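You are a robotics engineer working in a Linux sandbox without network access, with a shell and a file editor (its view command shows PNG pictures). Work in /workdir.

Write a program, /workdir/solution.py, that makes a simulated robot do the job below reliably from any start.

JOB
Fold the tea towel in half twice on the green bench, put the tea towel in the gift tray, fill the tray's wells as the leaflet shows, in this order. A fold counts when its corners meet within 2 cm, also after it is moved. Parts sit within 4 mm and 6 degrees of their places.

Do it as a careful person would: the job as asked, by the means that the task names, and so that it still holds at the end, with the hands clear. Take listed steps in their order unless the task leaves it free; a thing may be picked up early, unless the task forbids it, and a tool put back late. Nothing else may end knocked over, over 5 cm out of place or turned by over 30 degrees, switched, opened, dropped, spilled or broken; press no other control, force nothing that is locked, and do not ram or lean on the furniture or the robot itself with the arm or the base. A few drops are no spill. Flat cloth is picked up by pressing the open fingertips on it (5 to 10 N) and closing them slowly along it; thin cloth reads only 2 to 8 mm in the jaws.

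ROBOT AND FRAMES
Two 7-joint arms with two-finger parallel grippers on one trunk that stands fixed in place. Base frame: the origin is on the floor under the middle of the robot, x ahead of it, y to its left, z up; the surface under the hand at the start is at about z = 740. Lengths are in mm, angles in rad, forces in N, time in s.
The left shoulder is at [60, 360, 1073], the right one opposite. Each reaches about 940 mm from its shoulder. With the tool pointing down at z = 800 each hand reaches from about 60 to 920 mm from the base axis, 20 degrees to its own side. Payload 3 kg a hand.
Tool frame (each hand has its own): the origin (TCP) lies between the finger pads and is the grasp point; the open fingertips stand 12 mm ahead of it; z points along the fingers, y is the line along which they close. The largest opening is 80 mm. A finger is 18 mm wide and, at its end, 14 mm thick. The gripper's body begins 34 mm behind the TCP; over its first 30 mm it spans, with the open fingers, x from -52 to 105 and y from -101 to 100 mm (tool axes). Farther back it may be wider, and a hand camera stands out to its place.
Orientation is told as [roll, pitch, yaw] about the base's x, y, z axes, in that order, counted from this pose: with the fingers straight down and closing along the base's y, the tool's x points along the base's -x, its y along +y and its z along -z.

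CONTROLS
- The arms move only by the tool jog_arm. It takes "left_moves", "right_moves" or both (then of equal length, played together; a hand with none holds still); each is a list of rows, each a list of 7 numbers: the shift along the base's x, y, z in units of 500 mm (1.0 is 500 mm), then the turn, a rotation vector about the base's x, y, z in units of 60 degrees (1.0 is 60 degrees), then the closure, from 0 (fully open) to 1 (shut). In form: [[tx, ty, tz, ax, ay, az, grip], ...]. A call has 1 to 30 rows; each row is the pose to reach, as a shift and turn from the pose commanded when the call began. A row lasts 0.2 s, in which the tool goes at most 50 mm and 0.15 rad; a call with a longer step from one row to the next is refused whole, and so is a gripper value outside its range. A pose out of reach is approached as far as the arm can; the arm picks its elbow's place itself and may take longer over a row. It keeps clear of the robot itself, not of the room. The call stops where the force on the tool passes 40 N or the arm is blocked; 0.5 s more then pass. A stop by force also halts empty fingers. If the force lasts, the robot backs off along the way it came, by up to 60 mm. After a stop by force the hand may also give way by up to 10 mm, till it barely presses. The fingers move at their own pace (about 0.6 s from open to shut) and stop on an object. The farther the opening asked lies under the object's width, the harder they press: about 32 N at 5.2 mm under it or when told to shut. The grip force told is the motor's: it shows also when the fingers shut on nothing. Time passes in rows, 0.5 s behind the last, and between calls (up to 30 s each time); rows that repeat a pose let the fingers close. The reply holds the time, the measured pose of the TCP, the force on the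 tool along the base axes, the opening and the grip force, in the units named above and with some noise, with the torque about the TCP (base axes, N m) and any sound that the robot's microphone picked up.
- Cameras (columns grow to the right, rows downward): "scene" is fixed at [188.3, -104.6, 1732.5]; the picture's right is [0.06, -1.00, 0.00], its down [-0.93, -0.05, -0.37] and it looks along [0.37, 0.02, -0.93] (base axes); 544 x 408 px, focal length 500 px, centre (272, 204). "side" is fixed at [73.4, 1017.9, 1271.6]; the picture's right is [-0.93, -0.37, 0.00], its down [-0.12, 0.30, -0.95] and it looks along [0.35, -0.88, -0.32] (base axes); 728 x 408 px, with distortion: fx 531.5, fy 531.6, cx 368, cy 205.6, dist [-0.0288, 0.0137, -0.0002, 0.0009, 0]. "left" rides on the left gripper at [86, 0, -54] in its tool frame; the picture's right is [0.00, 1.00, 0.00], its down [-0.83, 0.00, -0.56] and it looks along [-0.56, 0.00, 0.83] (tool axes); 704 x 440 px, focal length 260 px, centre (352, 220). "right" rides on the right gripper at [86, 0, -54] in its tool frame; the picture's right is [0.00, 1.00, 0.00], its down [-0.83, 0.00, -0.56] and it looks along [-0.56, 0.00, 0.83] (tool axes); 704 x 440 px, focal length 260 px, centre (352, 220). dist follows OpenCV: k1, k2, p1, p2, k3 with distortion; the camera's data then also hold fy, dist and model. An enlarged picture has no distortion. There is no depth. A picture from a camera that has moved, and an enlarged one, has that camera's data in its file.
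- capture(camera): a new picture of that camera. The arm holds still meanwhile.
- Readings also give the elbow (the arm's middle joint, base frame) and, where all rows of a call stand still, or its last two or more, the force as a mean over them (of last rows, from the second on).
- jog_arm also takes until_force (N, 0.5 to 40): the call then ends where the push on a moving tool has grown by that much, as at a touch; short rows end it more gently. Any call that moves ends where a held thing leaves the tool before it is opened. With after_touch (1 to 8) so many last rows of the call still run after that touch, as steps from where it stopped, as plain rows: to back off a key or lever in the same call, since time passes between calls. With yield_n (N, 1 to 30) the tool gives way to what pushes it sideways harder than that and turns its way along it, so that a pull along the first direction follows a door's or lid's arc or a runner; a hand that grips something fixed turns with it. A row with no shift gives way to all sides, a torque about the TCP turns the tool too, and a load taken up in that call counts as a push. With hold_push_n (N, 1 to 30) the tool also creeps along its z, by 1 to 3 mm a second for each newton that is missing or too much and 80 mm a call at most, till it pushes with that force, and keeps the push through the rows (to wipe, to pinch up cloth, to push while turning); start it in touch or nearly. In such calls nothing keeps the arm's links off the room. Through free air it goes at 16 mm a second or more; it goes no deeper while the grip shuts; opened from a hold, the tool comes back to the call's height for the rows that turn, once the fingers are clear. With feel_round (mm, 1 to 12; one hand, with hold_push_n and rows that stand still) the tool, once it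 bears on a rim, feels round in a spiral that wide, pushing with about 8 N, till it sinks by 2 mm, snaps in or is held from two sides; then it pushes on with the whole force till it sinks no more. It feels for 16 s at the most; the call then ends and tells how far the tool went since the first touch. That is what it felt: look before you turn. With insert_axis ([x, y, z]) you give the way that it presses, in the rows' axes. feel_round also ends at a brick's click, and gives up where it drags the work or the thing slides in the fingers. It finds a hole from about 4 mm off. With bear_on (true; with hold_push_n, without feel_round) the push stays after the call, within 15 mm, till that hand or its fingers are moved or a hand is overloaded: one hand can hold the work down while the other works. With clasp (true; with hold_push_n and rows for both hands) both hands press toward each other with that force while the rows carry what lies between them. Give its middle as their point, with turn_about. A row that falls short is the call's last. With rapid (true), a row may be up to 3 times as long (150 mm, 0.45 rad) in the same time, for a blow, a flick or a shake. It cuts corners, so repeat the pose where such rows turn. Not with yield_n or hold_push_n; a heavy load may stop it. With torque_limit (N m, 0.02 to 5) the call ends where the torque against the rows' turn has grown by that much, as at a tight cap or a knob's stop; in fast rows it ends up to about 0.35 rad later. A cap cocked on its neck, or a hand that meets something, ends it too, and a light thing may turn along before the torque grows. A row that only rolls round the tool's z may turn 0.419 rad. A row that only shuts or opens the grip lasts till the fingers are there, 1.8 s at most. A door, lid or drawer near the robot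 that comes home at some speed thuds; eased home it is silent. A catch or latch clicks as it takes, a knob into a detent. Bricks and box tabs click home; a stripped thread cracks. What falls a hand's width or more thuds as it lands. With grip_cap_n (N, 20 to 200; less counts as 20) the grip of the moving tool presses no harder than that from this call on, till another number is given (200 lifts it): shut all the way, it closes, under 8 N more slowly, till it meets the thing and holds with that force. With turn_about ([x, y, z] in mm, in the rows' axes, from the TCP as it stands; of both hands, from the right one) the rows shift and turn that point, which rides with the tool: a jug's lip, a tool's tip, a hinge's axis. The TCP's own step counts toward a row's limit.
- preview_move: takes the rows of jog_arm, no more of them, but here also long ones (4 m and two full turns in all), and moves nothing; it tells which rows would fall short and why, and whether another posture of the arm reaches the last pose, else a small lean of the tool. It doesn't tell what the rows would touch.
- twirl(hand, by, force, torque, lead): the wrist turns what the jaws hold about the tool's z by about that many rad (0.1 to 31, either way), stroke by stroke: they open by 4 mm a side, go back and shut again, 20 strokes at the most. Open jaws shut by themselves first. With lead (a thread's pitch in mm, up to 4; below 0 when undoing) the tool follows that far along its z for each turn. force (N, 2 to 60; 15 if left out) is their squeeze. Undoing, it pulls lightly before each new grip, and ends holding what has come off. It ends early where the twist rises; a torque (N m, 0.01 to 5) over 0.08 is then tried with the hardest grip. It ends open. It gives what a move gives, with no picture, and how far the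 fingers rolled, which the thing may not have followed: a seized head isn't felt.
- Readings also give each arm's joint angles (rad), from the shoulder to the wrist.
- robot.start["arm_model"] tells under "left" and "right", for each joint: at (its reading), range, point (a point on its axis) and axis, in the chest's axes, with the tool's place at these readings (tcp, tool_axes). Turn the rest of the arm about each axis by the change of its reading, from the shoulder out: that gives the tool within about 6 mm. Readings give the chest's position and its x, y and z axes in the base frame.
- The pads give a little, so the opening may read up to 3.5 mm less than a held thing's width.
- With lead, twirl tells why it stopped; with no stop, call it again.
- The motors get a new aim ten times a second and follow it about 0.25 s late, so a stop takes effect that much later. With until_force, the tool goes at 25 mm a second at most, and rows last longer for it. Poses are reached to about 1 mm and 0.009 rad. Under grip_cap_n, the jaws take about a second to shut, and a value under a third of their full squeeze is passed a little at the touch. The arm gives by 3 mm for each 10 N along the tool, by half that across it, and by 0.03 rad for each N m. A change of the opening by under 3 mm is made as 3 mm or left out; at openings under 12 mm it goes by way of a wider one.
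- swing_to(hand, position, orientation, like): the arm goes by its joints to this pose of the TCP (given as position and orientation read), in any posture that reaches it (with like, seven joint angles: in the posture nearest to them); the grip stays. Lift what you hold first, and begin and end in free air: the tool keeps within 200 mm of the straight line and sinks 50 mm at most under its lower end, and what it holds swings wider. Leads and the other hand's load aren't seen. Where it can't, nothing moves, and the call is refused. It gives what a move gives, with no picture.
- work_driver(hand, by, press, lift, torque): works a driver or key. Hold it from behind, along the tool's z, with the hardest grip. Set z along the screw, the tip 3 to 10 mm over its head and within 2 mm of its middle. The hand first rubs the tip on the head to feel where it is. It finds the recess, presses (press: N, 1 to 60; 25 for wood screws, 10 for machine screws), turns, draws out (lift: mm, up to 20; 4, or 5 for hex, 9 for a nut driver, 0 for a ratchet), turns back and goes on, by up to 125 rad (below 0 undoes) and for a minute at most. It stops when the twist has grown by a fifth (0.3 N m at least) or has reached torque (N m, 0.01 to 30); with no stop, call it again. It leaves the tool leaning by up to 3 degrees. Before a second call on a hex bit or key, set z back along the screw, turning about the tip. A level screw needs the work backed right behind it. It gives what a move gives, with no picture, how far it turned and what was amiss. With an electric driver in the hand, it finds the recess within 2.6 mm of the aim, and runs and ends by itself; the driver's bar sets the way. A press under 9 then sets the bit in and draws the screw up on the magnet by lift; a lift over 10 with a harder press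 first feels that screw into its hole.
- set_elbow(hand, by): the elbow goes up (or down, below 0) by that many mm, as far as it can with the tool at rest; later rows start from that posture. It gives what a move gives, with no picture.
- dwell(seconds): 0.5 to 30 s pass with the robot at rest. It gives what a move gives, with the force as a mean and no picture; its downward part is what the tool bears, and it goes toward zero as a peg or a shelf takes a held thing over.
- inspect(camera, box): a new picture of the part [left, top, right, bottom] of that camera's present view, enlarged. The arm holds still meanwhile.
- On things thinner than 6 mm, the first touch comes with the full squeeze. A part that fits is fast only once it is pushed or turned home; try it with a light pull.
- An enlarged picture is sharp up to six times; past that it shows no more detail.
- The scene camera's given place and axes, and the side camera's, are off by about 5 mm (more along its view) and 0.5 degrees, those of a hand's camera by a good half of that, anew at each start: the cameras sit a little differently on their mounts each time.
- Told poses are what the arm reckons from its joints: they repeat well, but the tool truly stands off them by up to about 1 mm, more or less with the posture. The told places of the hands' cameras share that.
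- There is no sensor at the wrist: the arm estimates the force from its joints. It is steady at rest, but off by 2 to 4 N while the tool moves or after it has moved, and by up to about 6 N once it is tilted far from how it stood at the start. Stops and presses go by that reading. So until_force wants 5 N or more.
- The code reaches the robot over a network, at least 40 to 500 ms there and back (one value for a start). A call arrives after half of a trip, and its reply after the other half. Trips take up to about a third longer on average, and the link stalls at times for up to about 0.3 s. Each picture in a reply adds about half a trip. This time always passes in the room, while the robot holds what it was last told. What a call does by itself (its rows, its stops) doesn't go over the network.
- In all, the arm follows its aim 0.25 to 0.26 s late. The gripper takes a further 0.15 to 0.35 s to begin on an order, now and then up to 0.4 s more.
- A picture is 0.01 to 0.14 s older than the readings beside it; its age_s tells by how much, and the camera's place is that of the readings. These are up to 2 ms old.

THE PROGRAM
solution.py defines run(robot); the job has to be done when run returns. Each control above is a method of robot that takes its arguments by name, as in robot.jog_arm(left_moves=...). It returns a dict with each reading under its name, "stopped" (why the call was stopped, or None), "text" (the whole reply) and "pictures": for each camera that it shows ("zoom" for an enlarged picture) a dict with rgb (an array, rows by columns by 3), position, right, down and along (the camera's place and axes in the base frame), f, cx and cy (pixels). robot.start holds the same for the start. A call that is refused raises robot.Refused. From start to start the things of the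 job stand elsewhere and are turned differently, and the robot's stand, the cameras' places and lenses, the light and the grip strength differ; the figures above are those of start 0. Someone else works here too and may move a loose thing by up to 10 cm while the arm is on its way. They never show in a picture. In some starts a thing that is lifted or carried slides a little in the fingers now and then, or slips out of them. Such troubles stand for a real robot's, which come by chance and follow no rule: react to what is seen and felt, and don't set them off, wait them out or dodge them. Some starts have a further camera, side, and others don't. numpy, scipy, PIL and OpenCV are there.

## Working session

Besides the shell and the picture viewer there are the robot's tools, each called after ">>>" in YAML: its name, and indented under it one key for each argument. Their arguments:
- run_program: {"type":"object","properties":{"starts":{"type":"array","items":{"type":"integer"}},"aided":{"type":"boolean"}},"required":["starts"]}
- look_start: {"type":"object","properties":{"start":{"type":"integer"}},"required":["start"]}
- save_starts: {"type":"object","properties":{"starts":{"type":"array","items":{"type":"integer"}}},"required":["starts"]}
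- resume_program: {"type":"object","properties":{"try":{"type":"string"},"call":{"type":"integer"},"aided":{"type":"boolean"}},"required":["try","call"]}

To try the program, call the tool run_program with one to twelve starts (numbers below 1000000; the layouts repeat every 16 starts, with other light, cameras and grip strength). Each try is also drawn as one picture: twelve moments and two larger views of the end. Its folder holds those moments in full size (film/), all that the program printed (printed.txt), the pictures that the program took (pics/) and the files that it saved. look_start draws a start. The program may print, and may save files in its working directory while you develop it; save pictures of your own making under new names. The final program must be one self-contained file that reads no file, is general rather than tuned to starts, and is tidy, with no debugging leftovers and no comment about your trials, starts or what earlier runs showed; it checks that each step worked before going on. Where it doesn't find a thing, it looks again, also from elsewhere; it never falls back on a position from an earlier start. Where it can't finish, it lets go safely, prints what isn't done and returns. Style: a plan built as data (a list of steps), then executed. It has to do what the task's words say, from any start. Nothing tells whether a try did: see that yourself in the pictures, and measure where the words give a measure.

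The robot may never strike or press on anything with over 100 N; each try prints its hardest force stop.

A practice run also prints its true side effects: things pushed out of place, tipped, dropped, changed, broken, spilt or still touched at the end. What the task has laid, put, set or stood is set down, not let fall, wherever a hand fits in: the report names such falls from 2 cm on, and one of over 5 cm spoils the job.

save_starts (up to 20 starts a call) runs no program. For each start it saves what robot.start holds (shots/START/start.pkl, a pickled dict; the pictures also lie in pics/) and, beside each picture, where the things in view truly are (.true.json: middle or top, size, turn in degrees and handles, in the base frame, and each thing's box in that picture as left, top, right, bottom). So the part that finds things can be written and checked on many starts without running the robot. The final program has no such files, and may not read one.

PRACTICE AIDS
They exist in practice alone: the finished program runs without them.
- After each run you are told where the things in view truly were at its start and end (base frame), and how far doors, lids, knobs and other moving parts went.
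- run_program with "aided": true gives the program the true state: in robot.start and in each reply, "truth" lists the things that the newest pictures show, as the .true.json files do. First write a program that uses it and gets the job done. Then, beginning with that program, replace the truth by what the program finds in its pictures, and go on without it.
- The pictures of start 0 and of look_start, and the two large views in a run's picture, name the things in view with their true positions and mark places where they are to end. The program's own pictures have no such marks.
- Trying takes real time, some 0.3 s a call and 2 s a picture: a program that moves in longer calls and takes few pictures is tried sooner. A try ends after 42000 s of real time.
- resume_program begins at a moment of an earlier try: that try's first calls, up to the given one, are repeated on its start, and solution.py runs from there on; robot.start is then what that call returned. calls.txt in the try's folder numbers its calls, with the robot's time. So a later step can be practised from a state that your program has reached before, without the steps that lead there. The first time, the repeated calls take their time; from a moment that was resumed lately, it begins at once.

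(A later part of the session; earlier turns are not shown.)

```bash
cd /workdir && cat src/f_job.py
```

```text
# Where to pinch, the line along which the fingers close, their opening, the way in which
# the cloth leads from there to the other hand, and whether the fingertips stand on it.
Pinch = namedtuple('Pinch', 'spot closing opening lead on_cloth', defaults=[True])


class Pair(namedtuple('Pair', 'middle angle span lean')):
    """Both hands on a line that runs from the right to the left one, cameras outwards, leaning apart."""

    @classmethod
    def through(cls, right, left, lean, ahead=0.0):
        line = left - right
        return cls((right + left) / 2 - ahead * across(unit(line)), angle_of(line), norm(line), lean)

    @property
    def ahead(self):
        return -across(heading(self.angle))

    def poses(self, high, ahead=0.0, tip=0.0):
        """The hands this high over the bench, shifted and with the fingers tipped across their line."""
        poses = {}
        for hand, side in zip(HANDS, (1, -1)):
            out = side * heading(self.angle)
            poses[hand] = airborne(hand, self.middle + ahead * self.ahead + out * self.span / 2, TOUCH + high,
                                   self.angle - (math.pi if hand == 'left' else 0),
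                                   tip * self.ahead - self.lean * out)
        return poses


class Towel:
    """Looking at the towel and handling it; it is always laid by drawing it along as it comes down."""

    def __init__(self, cell, tray):
        self.cell, self.arms = cell, cell.arms
        near_hem = max(cell.near + np.interp(cell.near, [330, 430], [45, 35]), 305)
        self.hems = {-1: near_hem, 1: near_hem + SHORT}
        reach = SHOULDER['right'][1] + math.sqrt(REACH ** 2 - (self.hems[1] - 40 - SHOULDER['right'][0]) ** 2)
        self.tray_side = tray.corners()[:, 1].max()
        self.right_y = min(max(reach - 20, self.tray_side + 65), cell.left_edge - 530)
        self.middle = vec(near_hem + SHORT / 2, self.right_y + LONG / 2)
        self.gathered = {}

    # -- looking

    def outline(self, hand, step=1.5):
        cell = self.cell
        return Outline(TopView(cell.picture(hand), (cell.near - 20, cell.right_edge),
                               (cell.near + WORK_DEPTH, cell.left_edge + 20), step=step))

    def overview(self, xy, height=420.0):
        """The outline from above, by the right hand's camera unless that hand holds the towel."""
        cell = self.cell
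        if self.arms.holds('right'):
            cell.travel(left=cell.viewpoint('left', xy, height, ahead=0.45))
            return self.outline('left')
        cell.travel(opening=80, left=cell.rest_pose('left'),
                    right=cell.viewpoint('right', (xy[0], min(xy[1], self.right_y + 130)), height, ahead=0.5))
        self.arms.untwist(*HANDS)
        return self.outline('right')

    def find(self):
        """Looks from one place after another until the whole towel shows."""
        outlines = []
        for shift in (0, 0), (-60, -330), (90, 0), (90, -330):
            with contextlib.suppress(Trouble):
                outlines.append(self.overview(self.middle + shift))
                if outlines[-1].whole():
                    break
        if not outlines:
            raise Trouble('the towel is nowhere to be seen')
        return max(outlines, key=lambda outline: outline.area)

    def close_look(self, places, yaws):
        cell = self.cell
        cell.travel(**{hand: cell.viewpoint(hand, xy, 200, yaws[hand]) for hand, xy in places.items()})
        return {hand: self.outline(hand) for hand in places}

    # -- the fingers on the cloth

    def stance(self, hand, pinch, turn=0.0):
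        """The pose for a pinch, leaning only about the line along which the fingers close."""
        out = pinch.spot - SHOULDER[hand]
        side = across(pinch.closing) * math.copysign(1, across(pinch.closing) @ out)
        lean = min(0.55, max(0.0, norm(out) - REACH) / 170 / max(0.2, side @ unit(out)))
        easy = easy_yaw(hand, pinch.spot)
        if lean > 0.22:
            yaw = nearest_turn(angle_of(-side), easy)
        else:
            yaw = nearest_turn(angle_of(side), easy - np.clip(turn / 2, -0.85, 0.85), math.pi)
        return pose(pinch.spot, TOUCH + 5 + 7 * lean, yaw, side * lean)

    def press(self, strokes, push=7.0, settle=4):
        """With the fingertips pressed down, takes each hand through its shifts and openings."""
        rows = {}
        for hand, stroke in strokes.items():
            start = self.arms.aim[hand]
            rows[hand] = [(start, self.arms.opening[hand])] * settle
            rows[hand] += [(shifted(start, *shift), opening) for shift, opening in stroke]
        return self.arms.jog(rows, hold_push_n=push)

    def pleat(self, hands, sink, rows=5, settle=4):
        """Sinks onto the cloth and closes the fingers along it, so that it rises between them."""
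        self.gathered.update({hand: self.arms.opening[hand] for hand in hands})
        self.arms.move(step=4, **{hand: shifted(self.arms.aim[hand], dz=-sink) for hand in hands})
        if self.press({hand: [(vec(0, 0), self.gathered[hand] * part) for part in np.linspace(1, 0, rows + 1)[1:]]
                       for hand in hands}, 9.0, settle):
            self.arms.set_jaws(0, *hands)

    def unpleat(self, slides):
        """Presses the pleats down and strokes them open while the hands slide so far; then rises."""
        aims = self.arms.aim
        self.arms.move(step=4, **{hand: at_height(aims[hand], TOUCH + 1 + 12 * norm(aims[hand][4:])) for hand in slides})
        self.press({hand: [(slide * part, self.gathered[hand] * part) for part in np.linspace(0.2, 1, 5)]
                    for hand, slide in slides.items()}, 8.0)
        self.arms.rise(50, *slides)

    def take_hold(self, hands, sink, settle=4):
        """Pleats the cloth and tries the hold with a small lift; an empty hand tries again, wider."""
        arms, stances = self.arms, dict(self.arms.aim)
        for attempt in range(3):
            if attempt:
                arms.opening.update({hand: min(80.0, self.gathered[hand] + 10) for hand in hands})
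                arms.move(step=5, rest=1, **{hand: stances[hand] for hand in hands})
            self.pleat(hands, sink, settle=settle)
            arms.move(step=8, rest=2, **{hand: at_height(arms.aim[hand], TOUCH + 22) for hand in hands})
            hands = [hand for hand in hands if arms.width(hand) < TWO_SHEETS]
            if not hands:
                return
        raise Trouble('the towel does not come between the fingers')

    def pinch(self, pinches, rise=0.0):
        """Pinches the cloth up; tells for each hand the yaw that has it leading inwards."""
        stances, yaws = {}, {}
        for hand, pinch in pinches.items():
            turn = nearest_turn(angle_of(-OUTWARDS[hand]) - angle_of(pinch.lead), 0)
            stances[hand] = shifted(self.stance(hand, pinch, turn), dz=rise if pinch.on_cloth else 0)
            easy = easy_yaw(hand, self.middle + OUTWARDS[hand] * LONG / 2)
            yaws[hand] = np.clip(stances[hand][3] + turn, easy - WRIST_TRAVEL + 0.5, easy + WRIST_TRAVEL - 0.5)
            self.arms.opening[hand] = pinch.opening
        self.cell.travel(**stances)
        pressed = [hand for hand, pinch in pinches.items() if pinch.on_cloth]
        if pressed:
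            self.take_hold(pressed, 4, settle=4 + round(rise / 3))
        for hand in pinches.keys() - pressed:
            self.arms.move(step=2, **{hand: shifted(stances[hand], dz=-3.7)})
            self.arms.set_jaws(0, hand)
            self.gathered[hand] = 45.0
        if not all(TWO_SHEETS < self.arms.width(hand) < 20 for hand in pinches):
            raise Trouble('the towel is not between the fingers')
        return yaws

    def check_hold(self, *hands):
        for hand in hands:
            if not self.arms.holds(hand):
                raise Trouble(f'the towel has slipped out of the {hand} hand')

    def let_go(self, *hands):
        """Opens just above the bench and rises."""
        arms = self.arms
        hands = [hand for hand in hands if arms.opening[hand] < 80]
        if hands:
            arms.move(**{hand: at_height(arms.aim[hand], max(arms.aim[hand][2], TOUCH + 7)) for hand in hands})
            arms.set_jaws(80, *hands)
            arms.rise(50, *hands)

    # -- carrying it by its tips

    def lift(self, starts):
        rises = {}
        for hand, start in starts.items():
            here = self.arms.aim[hand]
            rises[hand] = airborne(hand, here[:2], (here[2] + start[2]) / 2, here[3])
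        self.arms.go(step=40, rest=2, within=25, **{hand: [rises[hand], starts[hand]] for hand in starts})
        self.check_hold(*starts)

    def path(self, hand, end, way, length, drag):
        """The poses that lay hanging cloth of this length behind the hand."""
        profile = [(length + drag, length + 15), (length, length - 30), (length / 2, length / 2 - 18),
                   (35, 24), (0, 10)]
        return [airborne(hand, end[:2] - way * back, TOUCH + high, end[3]) for back, high in profile]

    def lay(self, hand, end, way, length, drag):
        """Lifts the towel clear and lays it, moving along way, until the hand is at end."""
        path = self.path(hand, end, way, length, drag)
        self.lift({hand: path[0]})
        self.arms.untwist(hand)
        self.arms.go(step=30, **{hand: path[1:]})
        self.check_hold(hand)

    def stretch_and_lay(self, yaws, way, inset, longest):
        """Pulls the hanging towel taut between the hands and lays it across the bench; tells their span."""
        arms = self.arms
        span = np.clip(norm(arms.aim['left'][:2] - arms.aim['right'][:2]) - 15, 300, longest - 15)
        end, drag = vec(self.hems[way], self.right_y) + inset, min(50, 72 - inset[0])
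        ends = {'right': pose(end, 0, yaws['right']), 'left': pose(end + (0, span), 0, yaws['left'])}
        self.lift({hand: self.path(hand, end, vec(way, 0), SHORT - 20, drag)[0] for hand, end in ends.items()})
        arms.move(step=10, options={'until_force': 5.5}, left=shifted(arms.aim['left'], dy=longest - span))
        self.check_hold(*HANDS)
        taut = arms.aim['left'][1] - arms.aim['right'][1]
        ends['left'][1] = ends['right'][1] + 0.96 * taut
        arms.go(step=30, within=20,
                **{hand: self.path(hand, end, vec(way, 0), SHORT - 20, drag) for hand, end in ends.items()})
        self.check_hold(*HANDS)
        return taut

    def put_down(self):
        """Lays whatever the hands still hold on the free part of the bench and lets go."""
        arms = self.arms
        held = [hand for hand in HANDS if arms.holds(hand) and arms.aim[hand][2] > TOUCH + 130]
        self.let_go(*(hand for hand in HANDS if not arms.holds(hand) or arms.aim[hand][2] < TOUCH + 30))
        if len(held) == 2:
            middle = (arms.aim['left'][:2] + arms.aim['right'][:2]) / 2
            ends = {hand: arms.aim[hand][:2] - middle + (self.middle[0], max(middle[1], self.right_y + 130))
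                    for hand in HANDS}
            arms.move(step=30, **{hand: [airborne(hand, ends[hand], z, arms.aim[hand][3])
                                         for z in (max(arms.aim[hand][2], 1000), TOUCH + 22)] for hand in HANDS})
        elif held:
            hand = held[0]
            self.cell.rest(HANDS[hand == 'left'])
            end = pose(self.middle + OUTWARDS[hand] * 160, 0, arms.aim[hand][3])
            start = airborne(hand, self.middle - OUTWARDS[hand] * 60, TOUCH + 420, end[3])
            arms.move(step=30, **{hand: [airborne(hand, arms.aim[hand][:2], start[2], end[3]), start,
                                         airborne(hand, end[:2], TOUCH + 20, end[3])]})
        if any(arms.holds(hand) and arms.aim[hand][2] > TOUCH + 45 for hand in HANDS):
            arms.move(step=30, **{hand: airborne(hand, arms.aim[hand][:2], TOUCH + 40, arms.aim[hand][3])
                                  for hand in HANDS if arms.holds(hand)})
        self.let_go(*HANDS)

    # -- carrying it by a line across it

    def follow(self, *stations, **how):
        self.arms.go(**{hand: [station[hand] for station in stations] for hand in HANDS}, **how)

    def come_down(self, pair, opening):
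        """From apart to where the hands all but touch the cloth."""
        wide = pair._replace(angle=max(pair.angle, 0.9), span=max(pair.span, 220))
        self.cell.travel(opening=opening, **wide.poses(200))
        self.follow(pair.poses(100), pair.poses(20), pair.poses(8), rest=1)

    def part(self, pair, ahead=0.0):
        """The hands open, rise and go apart."""
        self.arms.opening.update(left=80.0, right=80.0)
        ends = pair._replace(span=max(pair.span, 330), lean=0).poses(250, ahead)
        self.arms.move(**ends)
        for hand in HANDS:
            if norm(self.arms.aim[hand][:3] - ends[hand][:3]) > 40:
                self.arms.swing(hand, ends[hand])

    def land(self, start, end, length, back=1):
        """Lifts the pleats and sweeps the hem in low over the bench, ahead of them (behind: back = -1)."""
        self.follow(start.poses(length + 30), end.poses(length + 30, back * (length + 105)), step=35, rest=3, within=25)
        self.check_hold(*HANDS)
        self.follow(*(end.poses(length + high, back * (length + ahead)) for high, ahead in ((10, 100), (-28, -8))),
                    end.poses(60, back * 78))

    def drape(self, start, end, length, back=1):
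        """Lays what hangs from the pleats and tips them over."""
        def station(high, ahead, tip=0.0):
            return end.poses(high, back * ahead, back * tip)

        self.land(start, end, length, back)
        self.follow(station(37, 50, 0.4), station(17, 0, 0.4), step=30)
        self.check_hold(*HANDS)
        self.arms.set_jaws(40, *HANDS)
        self.follow(station(22, -40, 0.4), station(90, -40), step=30, within=40)
        self.part(end)


class Spreader:
    """Opens the heap out between the hands, then lays it afresh and turns it over until it is flat."""

    FLAP = 80.0         # of the hem that is left lying on top when the towel is turned over

    def __init__(self, towel):
        self.towel, self.cell, self.arms = towel, towel.cell, towel.arms
        self.choices = np.random.default_rng(0)

    def spread(self, passes=45, done=()):
        towel, done, troubles = self.towel, list(done), 0
        for _ in range(passes):
            outline = towel.find()
            if outline.lies_flat() and norm(outline.middle - towel.middle) < 90:
                return outline
            move = self.next_move(outline, done, troubles)
            try:
                move(outline, troubles)
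                done, troubles = [] if move == self.open_out else [*done, move], 0
            except Trouble as trouble:
                print(f'While spreading the towel: {trouble}.')
                troubles += 1
                towel.put_down()
                self.cell.rest(*HANDS)
        raise Trouble('the towel does not come to lie flat')

    def next_move(self, outline, done, troubles):
        """Chooses by how the towel lies and by the moves done since it was opened out."""
        _, axis, length, width = outline.box()
        if outline.middle[1] < self.towel.tray_side + 60:
            return self.fetch
        if (troubles > 2 or len(done) > 16 or outline.area < 0.58 * LONG * SHORT or abs(axis[0]) > 0.45
                or not 395 < length < 495 or width < 195):
            return self.open_out
        if done[-1:] == [self.lay_afresh]:
            return self.smooth
        if done[-1:] == [self.turn_over] and max(map(outline.bluntness, outline.corners()[:2])) > 0.1:
            return self.open_dog_ears
        if done[-1:] != [self.smooth] and self.hem_is_in_front(outline):
            return self.lay_afresh
        return self.open_out if done[-2:] == [self.turn_over] * 2 else self.turn_over

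    def fetch(self, outline, troubles):
        """Brings the towel back from the tray's side of the bench."""
        self.cell.rest('left')
        spot = outline.thickest() + min(troubles, 2) * self.choices.uniform(-12, 12, 2)
        self.towel.pinch({'right': Pinch(spot, vec(0, 1), 70.0, vec(0, 1))}, 18)
        self.arms.rise(150, 'right')
        self.towel.put_down()

    # -- from a heap to a sheet

    def open_out(self, outline, troubles):
        towel = self.towel
        tips = self.sharp_tips(outline)
        tip = tips[self.choices.integers(len(tips)) if troubles else 0]
        for _ in range(3):
            self.cell.rest('right')
            taut = self.draw_diagonal(tip)
            towel.let_go('left')
            outline = towel.overview(towel.middle)
            tip = self.upper_corner(outline)
            if taut > 470 and self.turn_open(outline, tip):
                break
            towel.let_go(*HANDS)
        towel.let_go(*HANDS)

    def sharp_tips(self, outline):
        """The outline's tips that the left hand gets to, the most corner-like one first."""
        tips = {tuple(tip.round(-1)): (tip, inwards)
                for tip, inwards in (outline.tip(heading(angle)) for angle in np.arange(12) * math.pi / 6)}
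        return sorted(tips.values(), key=lambda tip: 70 * outline.fill(tip[0]) - norm(tip[0] - outline.middle)
                      + 3 * max(0, norm(tip[0] - SHOULDER['left']) - REACH)
                      + 3 * max(0, 270 - norm(tip[0] - SHOULDER['left']))
                      + 9 * max(0, self.cell.near + 10 - tip[0][0]))

    def take_tips(self, tips, rise=0.0):
        """Gathers each tip from both sides, after a close look at it."""
        looks = {hand: nearest_turn(angle_of(inwards), easy_yaw(hand, tip), math.pi)
                 for hand, (tip, inwards) in tips.items()}
        outlines = self.towel.close_look({hand: tip + 15 * inwards for hand, (tip, inwards) in tips.items()}, looks)
        pinches = {}
        for hand, (tip, inwards) in tips.items():
            tip, inwards = outlines[hand].tip(-inwards, tip, 45)
            spot, half = outlines[hand].cross_section(tip + 40 * inwards, across(inwards))
            if half >= 28:
                pinches[hand] = Pinch(spot, across(inwards), np.clip(2 * half - 22, 42, 80), inwards)
            else:
                pinches[hand] = Pinch(spot - 10 * inwards, across(inwards), 79.0, inwards, False)
        return self.towel.pinch(pinches, rise)

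    def draw_diagonal(self, tip):
        """Hung from one tip, the towel ends in the opposite corner; it is stretched between the two."""
        towel = self.towel
        yaws = self.take_tips({'left': tip}, 6)
        end = pose((towel.middle[0], towel.right_y + 490), 0, yaws['left'])
        towel.lay('left', end, vec(0, 1), 490, 40)
        self.cell.travel(right=self.cell.viewpoint('right', end[:2] - vec(0, 420), 300, 0.8))
        yaws.update(self.take_tips({'right': towel.outline('right').tip(vec(0, -1))}))
        return towel.stretch_and_lay(yaws, -1, (22, 0), 510)

    def upper_corner(self, outline):
        """Of the corners that the diagonal lay shows, the one whose stripes run on over the middle."""
        corners = [outline.tip(unit(vec(1, 0) + 0.5 * OUTWARDS[hand])) for hand in HANDS]
        upper = outline.weave(vec(self.towel.hems[-1] + 117, (corners[0][0][1] + corners[1][0][1]) / 2))
        unlike = [abs(nearest_turn(outline.weave(tip + 55 * inwards) - upper, 0, math.pi / 2))
                  for tip, inwards in corners]
        return corners[int(np.argmin([max(u, 0.14) - 1e-4 * c[0][0] for u, c in zip(unlike, corners)]))]

    def turn_open(self, outline, corner):
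        """Turns the upper corner over like a page and lays the towel from its long edge, if it has one."""
        towel = self.towel
        if corner[0][1] > towel.right_y + 240:
            tips, yaws = {'left': corner}, {'right': self.arms.aim['right'][3]}
            far_end = self.arms.aim['right'][:2] - vec(0, 35)
        else:
            tips, yaws = {'right': corner, 'left': outline.tip(vec(0, 1))}, {}
            far_end = tips['left'][0]
            towel.let_go('right')
        if norm(far_end - corner[0]) < 395:
            return False
        yaws.update(self.take_tips(tips))
        towel.stretch_and_lay(yaws, 1, (-10, 40), 420)
        towel.unpleat({hand: 24 * OUTWARDS[hand] + (16, 0) for hand in HANDS})
        return True

    # -- from a sheet to a flat one

    def near_corners(self, outline):
        return {hand: outline.tip(unit(vec(-1, 0) + 0.8 * OUTWARDS[hand])) for hand in HANDS}

    def hem_is_in_front(self, outline):
        corners = self.near_corners(outline)
        hem = corners['left'][0] - corners['right'][0]
        return (395 < norm(hem) < 475 and abs(hem[0]) < 0.45 * hem[1]
                and min(tip[0] for tip, _ in corners.values()) > self.cell.near)

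    def take_hem(self, outline, flap, inset, opening):
        """Pleats both ends of a line that runs this far from the near hem."""
        middle, axis, length, _ = outline.box()
        spots = []
        for out in -axis, axis:
            on_line = outline.edges(middle + out * (length / 2 - 60), across(axis))[1] - flap * across(axis)
            spots.append(outline.edges(on_line, out)[1] - inset * out)
        pair = Pair.through(*spots, 0)
        self.towel.come_down(pair, opening)
        self.towel.take_hold(HANDS, 7)
        return pair

    def lay_afresh(self, outline, troubles):
        """Hangs the towel from its near hem, lays it again and strokes that hem out."""
        towel, flap = self.towel, 38.0 + 3 * troubles
        pair = self.take_hem(outline, flap, 30, 46.0 + 6 * troubles)
        end = Pair(vec(towel.hems[-1] + flap + 31, towel.middle[1]), math.pi / 2, pair.span, 0)
        towel.land(pair, end, SHORT - flap - 18)
        towel.follow(end.poses(24, 25), end.poses(14, 0), step=30)
        towel.check_hold(*HANDS)
        towel.unpleat({hand: 3 * OUTWARDS[hand] - (towel.gathered[hand] / 2 + 4, 0) for hand in HANDS})

    def iron(self, outline, left, right):
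        """Ploughs these two corners open, presses them down and draws the towel taut between them."""
        arms, outs, glides = self.arms, {'left': outline.bisectors()[left], 'right': outline.bisectors()[right]}, {}
        corners = {hand: outline.corner(out) for hand, out in outs.items()}
        for hand, close in self.towel.close_look(corners, dict.fromkeys(HANDS, 0.0)).items():
            corner = close.corner(outs[hand], corners[hand])
            run_up, beyond = (60, 12) if close.bluntness(corner) > 0.1 else (20, -8)
            end = airborne(hand, corner + beyond * outs[hand], TOUCH)
            glides[hand] = [shifted(end, *-back * outs[hand], high + 12 * norm(end[4:]))
                            for back, high in ((run_up, 11), (14, 9), (0, 3), (0, 1))]
        self.cell.travel(opening=0, **{hand: glide[0] for hand, glide in glides.items()})
        arms.move(step=8, **glides)
        self.towel.press({hand: [(out * slide, 0) for slide in (3, 6, 9, 12)] for hand, out in outs.items()}, 6.0)
        arms.rise(50, *HANDS)

    def open_dog_ears(self, outline, _):
        self.iron(outline, 1, 0)

    def smooth(self, outline, _):
        """Irons along both diagonals, or only in front while a far corner is tucked under."""
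        tucked = max(map(outline.bluntness, outline.corners()[2:])) > 0.15
        for left, right in [(1, 0)] if tucked else [(2, 0), (1, 3)]:
            self.iron(outline, left, right)

    def turn_over(self, outline, troubles):
        """Turns what is tucked under to the top, where it falls open as the towel is laid."""
        towel, body = self.towel, SHORT - self.FLAP
        pair = self.take_hem(outline, self.FLAP, self.choices.uniform(18, 26), 54.0 + 6 * troubles)
        end = Pair(vec(max(self.cell.near + 85, 305) + body, towel.middle[1]), math.pi / 2, pair.span, 0)
        towel.drape(pair, end, body - 20, -1)
```

```bash
cd /workdir && cat src/g_fold.py src/i_plan.py exp/common.py exp/dbg.py mk.sh exp/w1.py
```

```text
class Folder:
    """Lifted by both ends of its middle line, the towel hangs in halves; so it is laid down again."""

    def __init__(self, towel):
        self.towel, self.cell, self.arms = towel, towel.cell, towel.arms
        self.first_fold = vec(max(self.cell.near + 60, 385), max(towel.tray_side + 252, 160))
        self.second_fold = vec(max(self.cell.near + 70, 400), max(towel.tray_side + 197, 70))

    def hems(self, hand):
        """How far the towel reaches to either side of a hand that stands on one of its ends."""
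        here = self.arms.aim[hand]
        ahead, aside = np.arange(35.0, 65.0), np.arange(70.0, 185.0, 0.5)
        picture, reaches = self.cell.picture(hand), []
        for side in across(heading(here[3])), -across(heading(here[3])):
            xy = here[:2] + ahead[:, None, None] * heading(here[3]) + aside[:, None] * side
            _, green, _, seen = picture.sample(xy, BENCH + 1.5)
            reaches.append(np.median(aside[np.argmax(seen & (green > 0.105), axis=1)]))
        return np.array(reaches)

    def fold_lengthwise(self, outline, inset=20):
        towel, (right, left) = self.towel, outline.spine()
        pair = Pair.through(right + inset * unit(left - right), left - inset * unit(left - right), 0, 2.5)
        towel.come_down(pair, 40)
        before = {hand: self.hems(hand) for hand in HANDS}
        towel.pleat(HANDS, 7, 2)
        drawn = np.array([before[hand] - self.hems(hand) for hand in HANDS])
        print(before, drawn)
        if drawn.min() < 8 or drawn.max() > 27 or np.ptp(drawn, axis=1).max() > 9:
            towel.unpleat({hand: vec(0, 0) for hand in HANDS})
            raise Trouble('the pleats for the first fold are lopsided')
        towel.drape(pair, Pair(self.first_fold, 1.75, pair.span, 0), SHORT / 2 - 13)

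    def fold_across(self, outline, inset=20, opening=80):
        towel, (right, left) = self.towel, outline.spine()
        middle, axis = (right + left) / 2, unit(left - right)
        spots = [outline.edges(np.mean(outline.edges(middle + 40 * out, axis), axis=0), out)[1] - inset * out
                 for out in (across(axis), -across(axis))]
        pair = Pair.through(*spots, 0.25, 4.5)
        towel.come_down(pair, opening)
        towel.pleat(HANDS, 4.5, 2)
        towel.drape(pair, Pair(self.second_fold, math.pi / 2, pair.span, pair.lean), LONG / 2 - 30)

    def put_in_tray(self, outline, tray, inset=20, opening=70):
        towel, (middle, axis, _, _) = self.towel, outline.box()
        axis = axis * math.copysign(1, axis[0])
        spots = [outline.edges(outline.edges(middle + 50 * out, axis)[0] + (opening / 2 - 3) * axis, out)[1] - inset * out
                 for out in (-across(axis), across(axis))]
        pair = Pair.through(*spots, 0.25)
        towel.come_down(pair, opening)
        towel.pleat(HANDS, 2, 2)
        end = Pair(tray.compartment, angle_of(across(tray.along)), pair.span, pair.lean)
        towel.follow(pair.poses(260, 90), end.poses(260, 118, 0.2), step=35, rest=2, within=35)
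        towel.check_hold(*HANDS)
        towel.follow(end.poses(185, 118, 0.2), end.poses(150, 98, 0.15), end.poses(85, 34), end.poses(45, -18, 0.2),
                     end.poses(35, -50, 0.2), step=30)
        self.arms.set_jaws(40, *HANDS)
        towel.follow(end.poses(65, -75, 0.2), end.poses(110, -80), step=30, within=40)
        towel.part(end)


class Job:
    """The steps of the plan; each one looks before it acts and checks what it has done."""

    def __init__(self, robot):
        self.cell = Cell(robot)
        self.packer = Packer(self.cell)
        self.towel = self.spreader = self.folder = self.outline = self.relief = None
        self.insets = itertools.cycle((20, 28, 14))

    def look_round(self):
        self.cell.survey()
        self.packer.calibrate(self.take_stock().tray)

    def take_stock(self):
        self.relief = self.packer.survey()
        return self.relief

    def is_in_the_way(self, part):
        depth, y = part.xy[0] - self.cell.near, part.xy[1]
        return (y > self.towel.right_y - 150 or y > self.towel.tray_side - 60 and depth < 440
                or part.kind is FLASK and depth < 400 and y > self.relief.tray.compartment[1] - 200
                or part.kind is TIN and not self.is_aside(part))

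    def is_aside(self, part):
        return part.xy[1] < self.relief.tray.corners()[:, 1].min() - 70

    def clear_bench(self):
        for _ in range(2 * len(LEAFLET)):
            relief = self.take_stock()
            self.towel = Towel(self.cell, relief.tray)
            if not any(map(self.is_in_the_way, relief.parts)):
                break
            self.packer.set_aside(relief, itertools.filterfalse(self.is_aside, relief.parts), self.is_in_the_way)
        self.spreader, self.folder = Spreader(self.towel), Folder(self.towel)

    def spread(self):
        self.outline = self.spreader.spread()

    def fold_lengthwise(self):
        self.folder.fold_lengthwise(self.outline, next(self.insets))
        self.outline = self.towel.overview(self.folder.first_fold + vec(80, 0))
        self.check_size('the first fold', LONG, SHORT / 2)

    def fold_across(self):
        self.folder.fold_across(self.outline)
        self.outline = self.towel.overview(self.folder.second_fold + vec(110, 0))
        self.check_size('the second fold', LONG / 2, SHORT / 2)

    def check_size(self, fold, length, width):
        seen = self.outline.box()[2:]
        if not (-10 < seen[0] - length < 35 and -10 < seen[1] - width < 25):
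            raise Trouble(f'after {fold} the towel measures {seen[0]:.0f} by {seen[1]:.0f} mm')

    def put_in_tray(self):
        self.folder.put_in_tray(self.towel.overview(self.outline.middle), self.relief.tray)
        self.relief = None

    def fill_well(self, well):
        relief, kind = self.relief or self.take_stock(), LEAFLET[well]
        for _ in range(3):
            if relief.is_filled(well):
                return
            parts = [part for part in relief.loose_parts() if part.kind is kind]
            if not parts:
                raise Trouble(f'no {kind.name} stands on the bench')
            errands = [self.packer.plan(relief, part, relief.tray.wells[well], TRAY_FLOOR) for part in parts]
            if any(errands):
                self.packer.seat(relief, min(filter(None, errands), key=lambda errand: sum(errand.way[:, 2] - errand.pick[2])), well)
            else:
                crowd = [part for part in relief.loose_parts() if norm(part.xy - parts[0].xy) < 160]
                self.packer.set_aside(relief, crowd, lambda part: part.kind is not kind)
            relief = self.take_stock()
        if not relief.is_filled(well):
            raise Trouble(f'the {kind.name} does not stand in its well')

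    def let_go(self):
        """Puts down whatever is held and takes the hands clear."""
        self.relief = None
        self.packer.put_back()
        if self.towel:
            self.towel.put_down()
        self.cell.rest(*HANDS)


# What a step is for, what it does, how many steps to go back where it fails, and how often.
Step = namedtuple('Step', 'goal action back tries')

PLAN = [
    Step('find the bench and the tray', Job.look_round, 0, 3),
    Step('stand the parts clear of the folding place', Job.clear_bench, 0, 6),
    Step('spread the towel', Job.spread, 0, 2),
    Step('fold the towel lengthwise', Job.fold_lengthwise, 1, 12),
    Step('fold the towel across', Job.fold_across, 2, 8),
    Step('find the tray again', Job.take_stock, 0, 3),
    Step('put the towel in the tray', Job.put_in_tray, 4, 5),
    *(Step(f'stand the {kind.name} in well {well + 1}', functools.partial(Job.fill_well, well=well), 0, 6)
      for well, kind in enumerate(LEAFLET)),
    Step('take the hands clear', Job.let_go, 0, 1),
]


def run(robot):
    job, failures, at = Job(robot), Counter(), 0
    while at < len(PLAN):
        step = PLAN[at]
        try:
            step.action(job)
            at += 1
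        except (Trouble, robot.Refused) as trouble:
            print(f'Could not {step.goal}: {trouble}.')
            job.let_go()
            failures[at] += 1
            if failures[at] == step.tries:
                print('Not done:', '; '.join(step.goal for step in PLAN[at:]))
                return
            at -= step.back
    print('The job is done.')
def spy_views(robot,t):
    views=[]; pic=t.cell.picture; last={}
    def picture(h): last['p']=pic(h); return last['p']
    t.cell.picture=picture
    def keep(o,tag):
        p=last['p']; m=o.box()[0]; v=TopView(p,m-(200,265),m+(200,265),step=2.0)
        at=(p.pixels(np.dstack([v.xy,np.full(v.xy.shape[:2],742)]))-0.5).clip(-9999,9999).astype(np.float32)
        im=np.clip(cv2.remap(np.ascontiguousarray(p.rgb),at,None,cv2.INTER_LINEAR)*1.2,0,255).astype(np.uint8)[:200,:265].copy()
        if robot.cor is not None:
            for c in robot.cor: i=(c[:2]-v.low)/2; cv2.circle(im,(int(i[1]),int(i[0])),3,(255,0,0),-1)
        im=np.ascontiguousarray(im[::-1,::-1]); cv2.putText(im,f'#{robot.n} {tag}',(3,12),0,0.42,(255,255,0)); views.append(im)
        cv2.imwrite('views.png',np.hstack(views)[...,::-1])
    return keep
class Enough(BaseException): pass
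def flat(robot):
    c=robot.cor; i=np.argsort(c[:,0]); n=c[i[:2]][np.argsort(c[i[:2],1])]; f=c[i[2:]][np.argsort(c[i[2:],1])]; d=lambda a,b:norm((a-b)[:2])
    return f"N{450-d(*n):.0f} F{450-d(*f):.0f} R{320-d(n[0],f[0]):.0f} L{320-d(n[1],f[1]):.0f} z{(np.r_[n[:,2],f[:,2]]-741).astype(int).tolist()}".replace(', ',',')
def gap(robot):
    c=robot.cor; d=np.sort(np.linalg.norm(c[:,None]-c[None],axis=-1)[np.triu_indices(4,1)])
    if d[-1]>200: o=c[np.argsort(c[:,1])]; return f"GAPS {d[0]:.0f} {d[1]:.0f} "+' '.join(str((q[np.argmax(q[:,2])]-q[np.argmin(q[:,2])]).round().astype(int).tolist()) for q in (o[:2],o[2:])).replace(', ',',')
    o=c[np.argsort(c[:,2])]; return f"GAP {d[-1]:.0f} "+str((o-vec(*c.mean(0)[:2],740)).round().astype(int).tolist()).replace(', ',',')
def hook(obj,name,before=None,after=None):
    f=getattr(obj,name)
    def g(*a,**k):
        if before: before(*a,**k)
        r=f(*a,**k)
        if after: after(r,*a,**k)
        return r
    setattr(obj,name,g)
def spied(robot,cap=1e9):
    """development only: logs the steps against the truth"""
    robot=Spy(robot); global print
    print=lambda *a:(robot.log.write(f'## #{robot.n} {robot.t:.0f}s '+' '.join(str(x) for x in a).replace('\n','').replace('array','')+'\n'),robot.log.flush())
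    np.set_printoptions(precision=1,suppress=True); S={'last':'start'}
    def keep(t,o,tag):
        S['keep'](o,tag)
    def init(r,t,*a): S['keep']=spy_views(robot,t)
    hook(Towel,'__init__',after=init)
    true=lambda f:f(robot) if robot.cor is not None else ''
    def found(o,t):
        _,_,L,W=o.box(); print(f"{S['last']} {L:.0f}x{W:.0f} a{o.area/1440:.0f} k{max(o.fill(c,30) for c in o.corners()):.1f}".replace(', ',','),true(flat),'FLAT'*bool(o.lies_flat())); keep(t,o,S['last'])
        if robot.t>cap: raise Enough
    hook(Towel,'find',after=found)
    for n in 'open_out','turn_over','lay_afresh','fetch','smooth','open_dog_ears': hook(Spreader,n,before=lambda *a,n=n:S.update(last=n))
    hook(Spreader,'draw_diagonal',after=lambda r,*a:print(f' diag {r:.0f}'))
    def sized(j,fold,*a):
        S['last']=fold[4:]; print(fold[4:],np.round(j.outline.box()[2:]),true(gap),true(lambda r:r.T["tea towel"][0]["top_z"]-740)); keep(j.towel,j.outline,fold[4:])
    hook(Job,'check_size',before=sized)
    hook(Towel,'drape',before=lambda t,*a:print(' pleats',[t.arms.width(h) for h in HANDS]))
    hook(Towel,'stretch_and_lay',before=lambda t,*a:print(' pleats',[t.arms.width(h) for h in HANDS]))
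    hook(Towel,'take_hold',after=lambda r,t,h,*a,**k:print(' gath',[round(t.gathered[x]) for x in h]))
    hook(Packer,'lower',after=lambda r,k,*a:print(f' lower {k.errand.part.kind.name} {r:.1f} up{k.errand.way[:,2].max()-k.errand.pick[2]:.0f}'))
    hook(Packer,'survey',after=lambda r,k:len(r.parts)==4 or print('survey only',[p.kind.name for p in r.parts]))
    return robot,S,true
def resumed(robot,near,by,cap=1e9):
    robot,S,true=spied(robot,cap); j=Job(robot); c=j.cell; c.near,c.left_edge,c.right_edge=near,by+640,by-640; c.arms.opening.update(left=80,right=80)
    T=Tray.__new__(Tray); T.strip=vec(near+170,by-382); T.along=vec(1,0); T.compartment=T.strip+(0,139); T.wells=[T.strip+(1.5-i)*WELL_PITCH*T.along for i in range(4)]
    j.tray=T; j.towel=Towel(c,T); j.spreader,j.folder=Spreader(j.towel),Folder(j.towel)
    return robot,j,true
SIDE56=None
def side(robot,xyz,half,cam=None):
    d=cam or SIDE56; v=np.asarray(xyz,float)-d['position']; z=v@d['along']; u=d['cx']+d['f']*(v@d['right'])/z; w=d['cy']+d['f']*(v@d['down'])/z; h=d['f']*half/z
    try: robot.inspect(camera='side',box=[max(0,int(u-h*1.4)),max(0,int(w-h)),min(727,int(u+h*1.4)),min(407,int(w+h))])
    except robot.Refused as e: print('side',e)
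def rel(robot,T,tag):
    """corners in the frame of the hands: ahead of their line, and outwards of the nearer / left hand"""
    l,r=(T.arms.measured(h)[:2] for h in HANDS); u=unit(l-r); c=robot.cor; wide=norm(l-r)>250
    out=[[(q[:2]-l)@-across(u),max((q[:2]-l)@u,(r-q[:2])@u) if wide else (q[:2]-l)@u,q[2]-740] for q in c]
    print(' ',tag,str(np.round(out).astype(int).tolist()).replace(', ',','),'top',int(robot.T['tea towel'][0]['top_z']-740))
def watch(robot):
    hook(Towel,'land',before=lambda t,*a:rel(robot,t,'pleated'),after=lambda r,t,*a:rel(robot,t,'landed'))
    hook(Towel,'check_hold',before=lambda t,*a:rel(robot,t,'held'))

import traceback
class Spy:
    """development only: logs every call"""
    def __init__(s,robot):
        s.r=robot; s.Refused=robot.Refused; s.t=0; s.start=robot.start; s.n=0; s.log=open('log.txt','w'); s.cor=None; s.T={}; s.note(robot.start,'start')
    def note(s,l,name):
        f=lambda v:'['+' '.join(f'{x:.0f}' for x in v)+']'
        st=[x.name for x in traceback.extract_stack()[4:-2] if x.name not in('jog','move','go','call','run','picture','<lambda>','g','real_run')]
        t=f"{s.n} {name} {'>'.join(st[-3:])}"
        s.t=l.get('time',s.t)
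        if 'time' in l: t+=f" t={l['time']:.0f} {l['stopped'] or ''}"+''.join(f" | {h[0]} {f(l[h+'_position'])} F{f(l[h+'_ft_force'])} w{l[h+'_width']} J{','.join(f'{x:.1f}' for x in np.array(l[h+'_joint angles'])[[0,1,2,4,6]])}" for h in ('left','right'))
        if 'out of reach' in l.get('text',''): t+=' REACH '+' '.join(x for x in l['text'].split('\n') if 'out of reach' in x)[:200]
        tt={}
        for th in l.get('truth',[]) or []:
            tt.setdefault(th['name'],[]).append(th)
            if th['name']=='tea towel':
                c=np.array(th['own_corners'])
                if s.cor is None or np.abs(c-s.cor).max()>1: t+='\n      '+' '.join(f(x) for x in c)+f" open {th['lies_open']} top {th['top_z']}"
                s.cor=c; s.open=th['lies_open']
        s.T.update(tt)
        s.log.write(t+'\n'); s.log.flush()
    def __getattr__(s,name):
        def call(**k):
            s.n+=1; l=getattr(s.r,name)(**k); s.note(l,name); return l
        return call
    def say(s,tag):
        c=s.cor
        t=f"#{s.n} {tag} open {s.open} z{c[:,2].astype(int)-740} sides {[round(norm(c[i]-c[(i+1)%4])) for i in range(4)]} diag {round(norm(c[0]-c[2]))} {round(norm(c[1]-c[3]))}"
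        print(t); s.log.write(t+'\n'); s.log.flush()
#!/bin/bash
cd /workdir; cat src/[a-y]_*.py exp/dbg.py exp/common.py exp/zig.py exp/$1.py > solution.py; python -m pyflakes solution.py 2>/dev/null || python -m py_compile solution.py; date
real_run=run
def run(robot):
    robot,S,true=spied(robot,1150)
    def shots(j,xy,tag):
        c=j.cell; c.travel(left=c.rest_pose('left'),right=c.viewpoint('right',xy,230,0,0.67)); c.picture('right'); robot.inspect(camera='right',box=[177,80,527,300]); print(tag,true(gap))
    hook(Folder,'put_in_tray',before=lambda f,o,t:shots(f,o.middle,'SHOT'),after=lambda r,f,o,t:shots(f,t.compartment,'TRAY'))
    try: real_run(robot)
    except Enough: print('enough')
    except Exception: print('CRASH',traceback.format_exc()[-600:])
```

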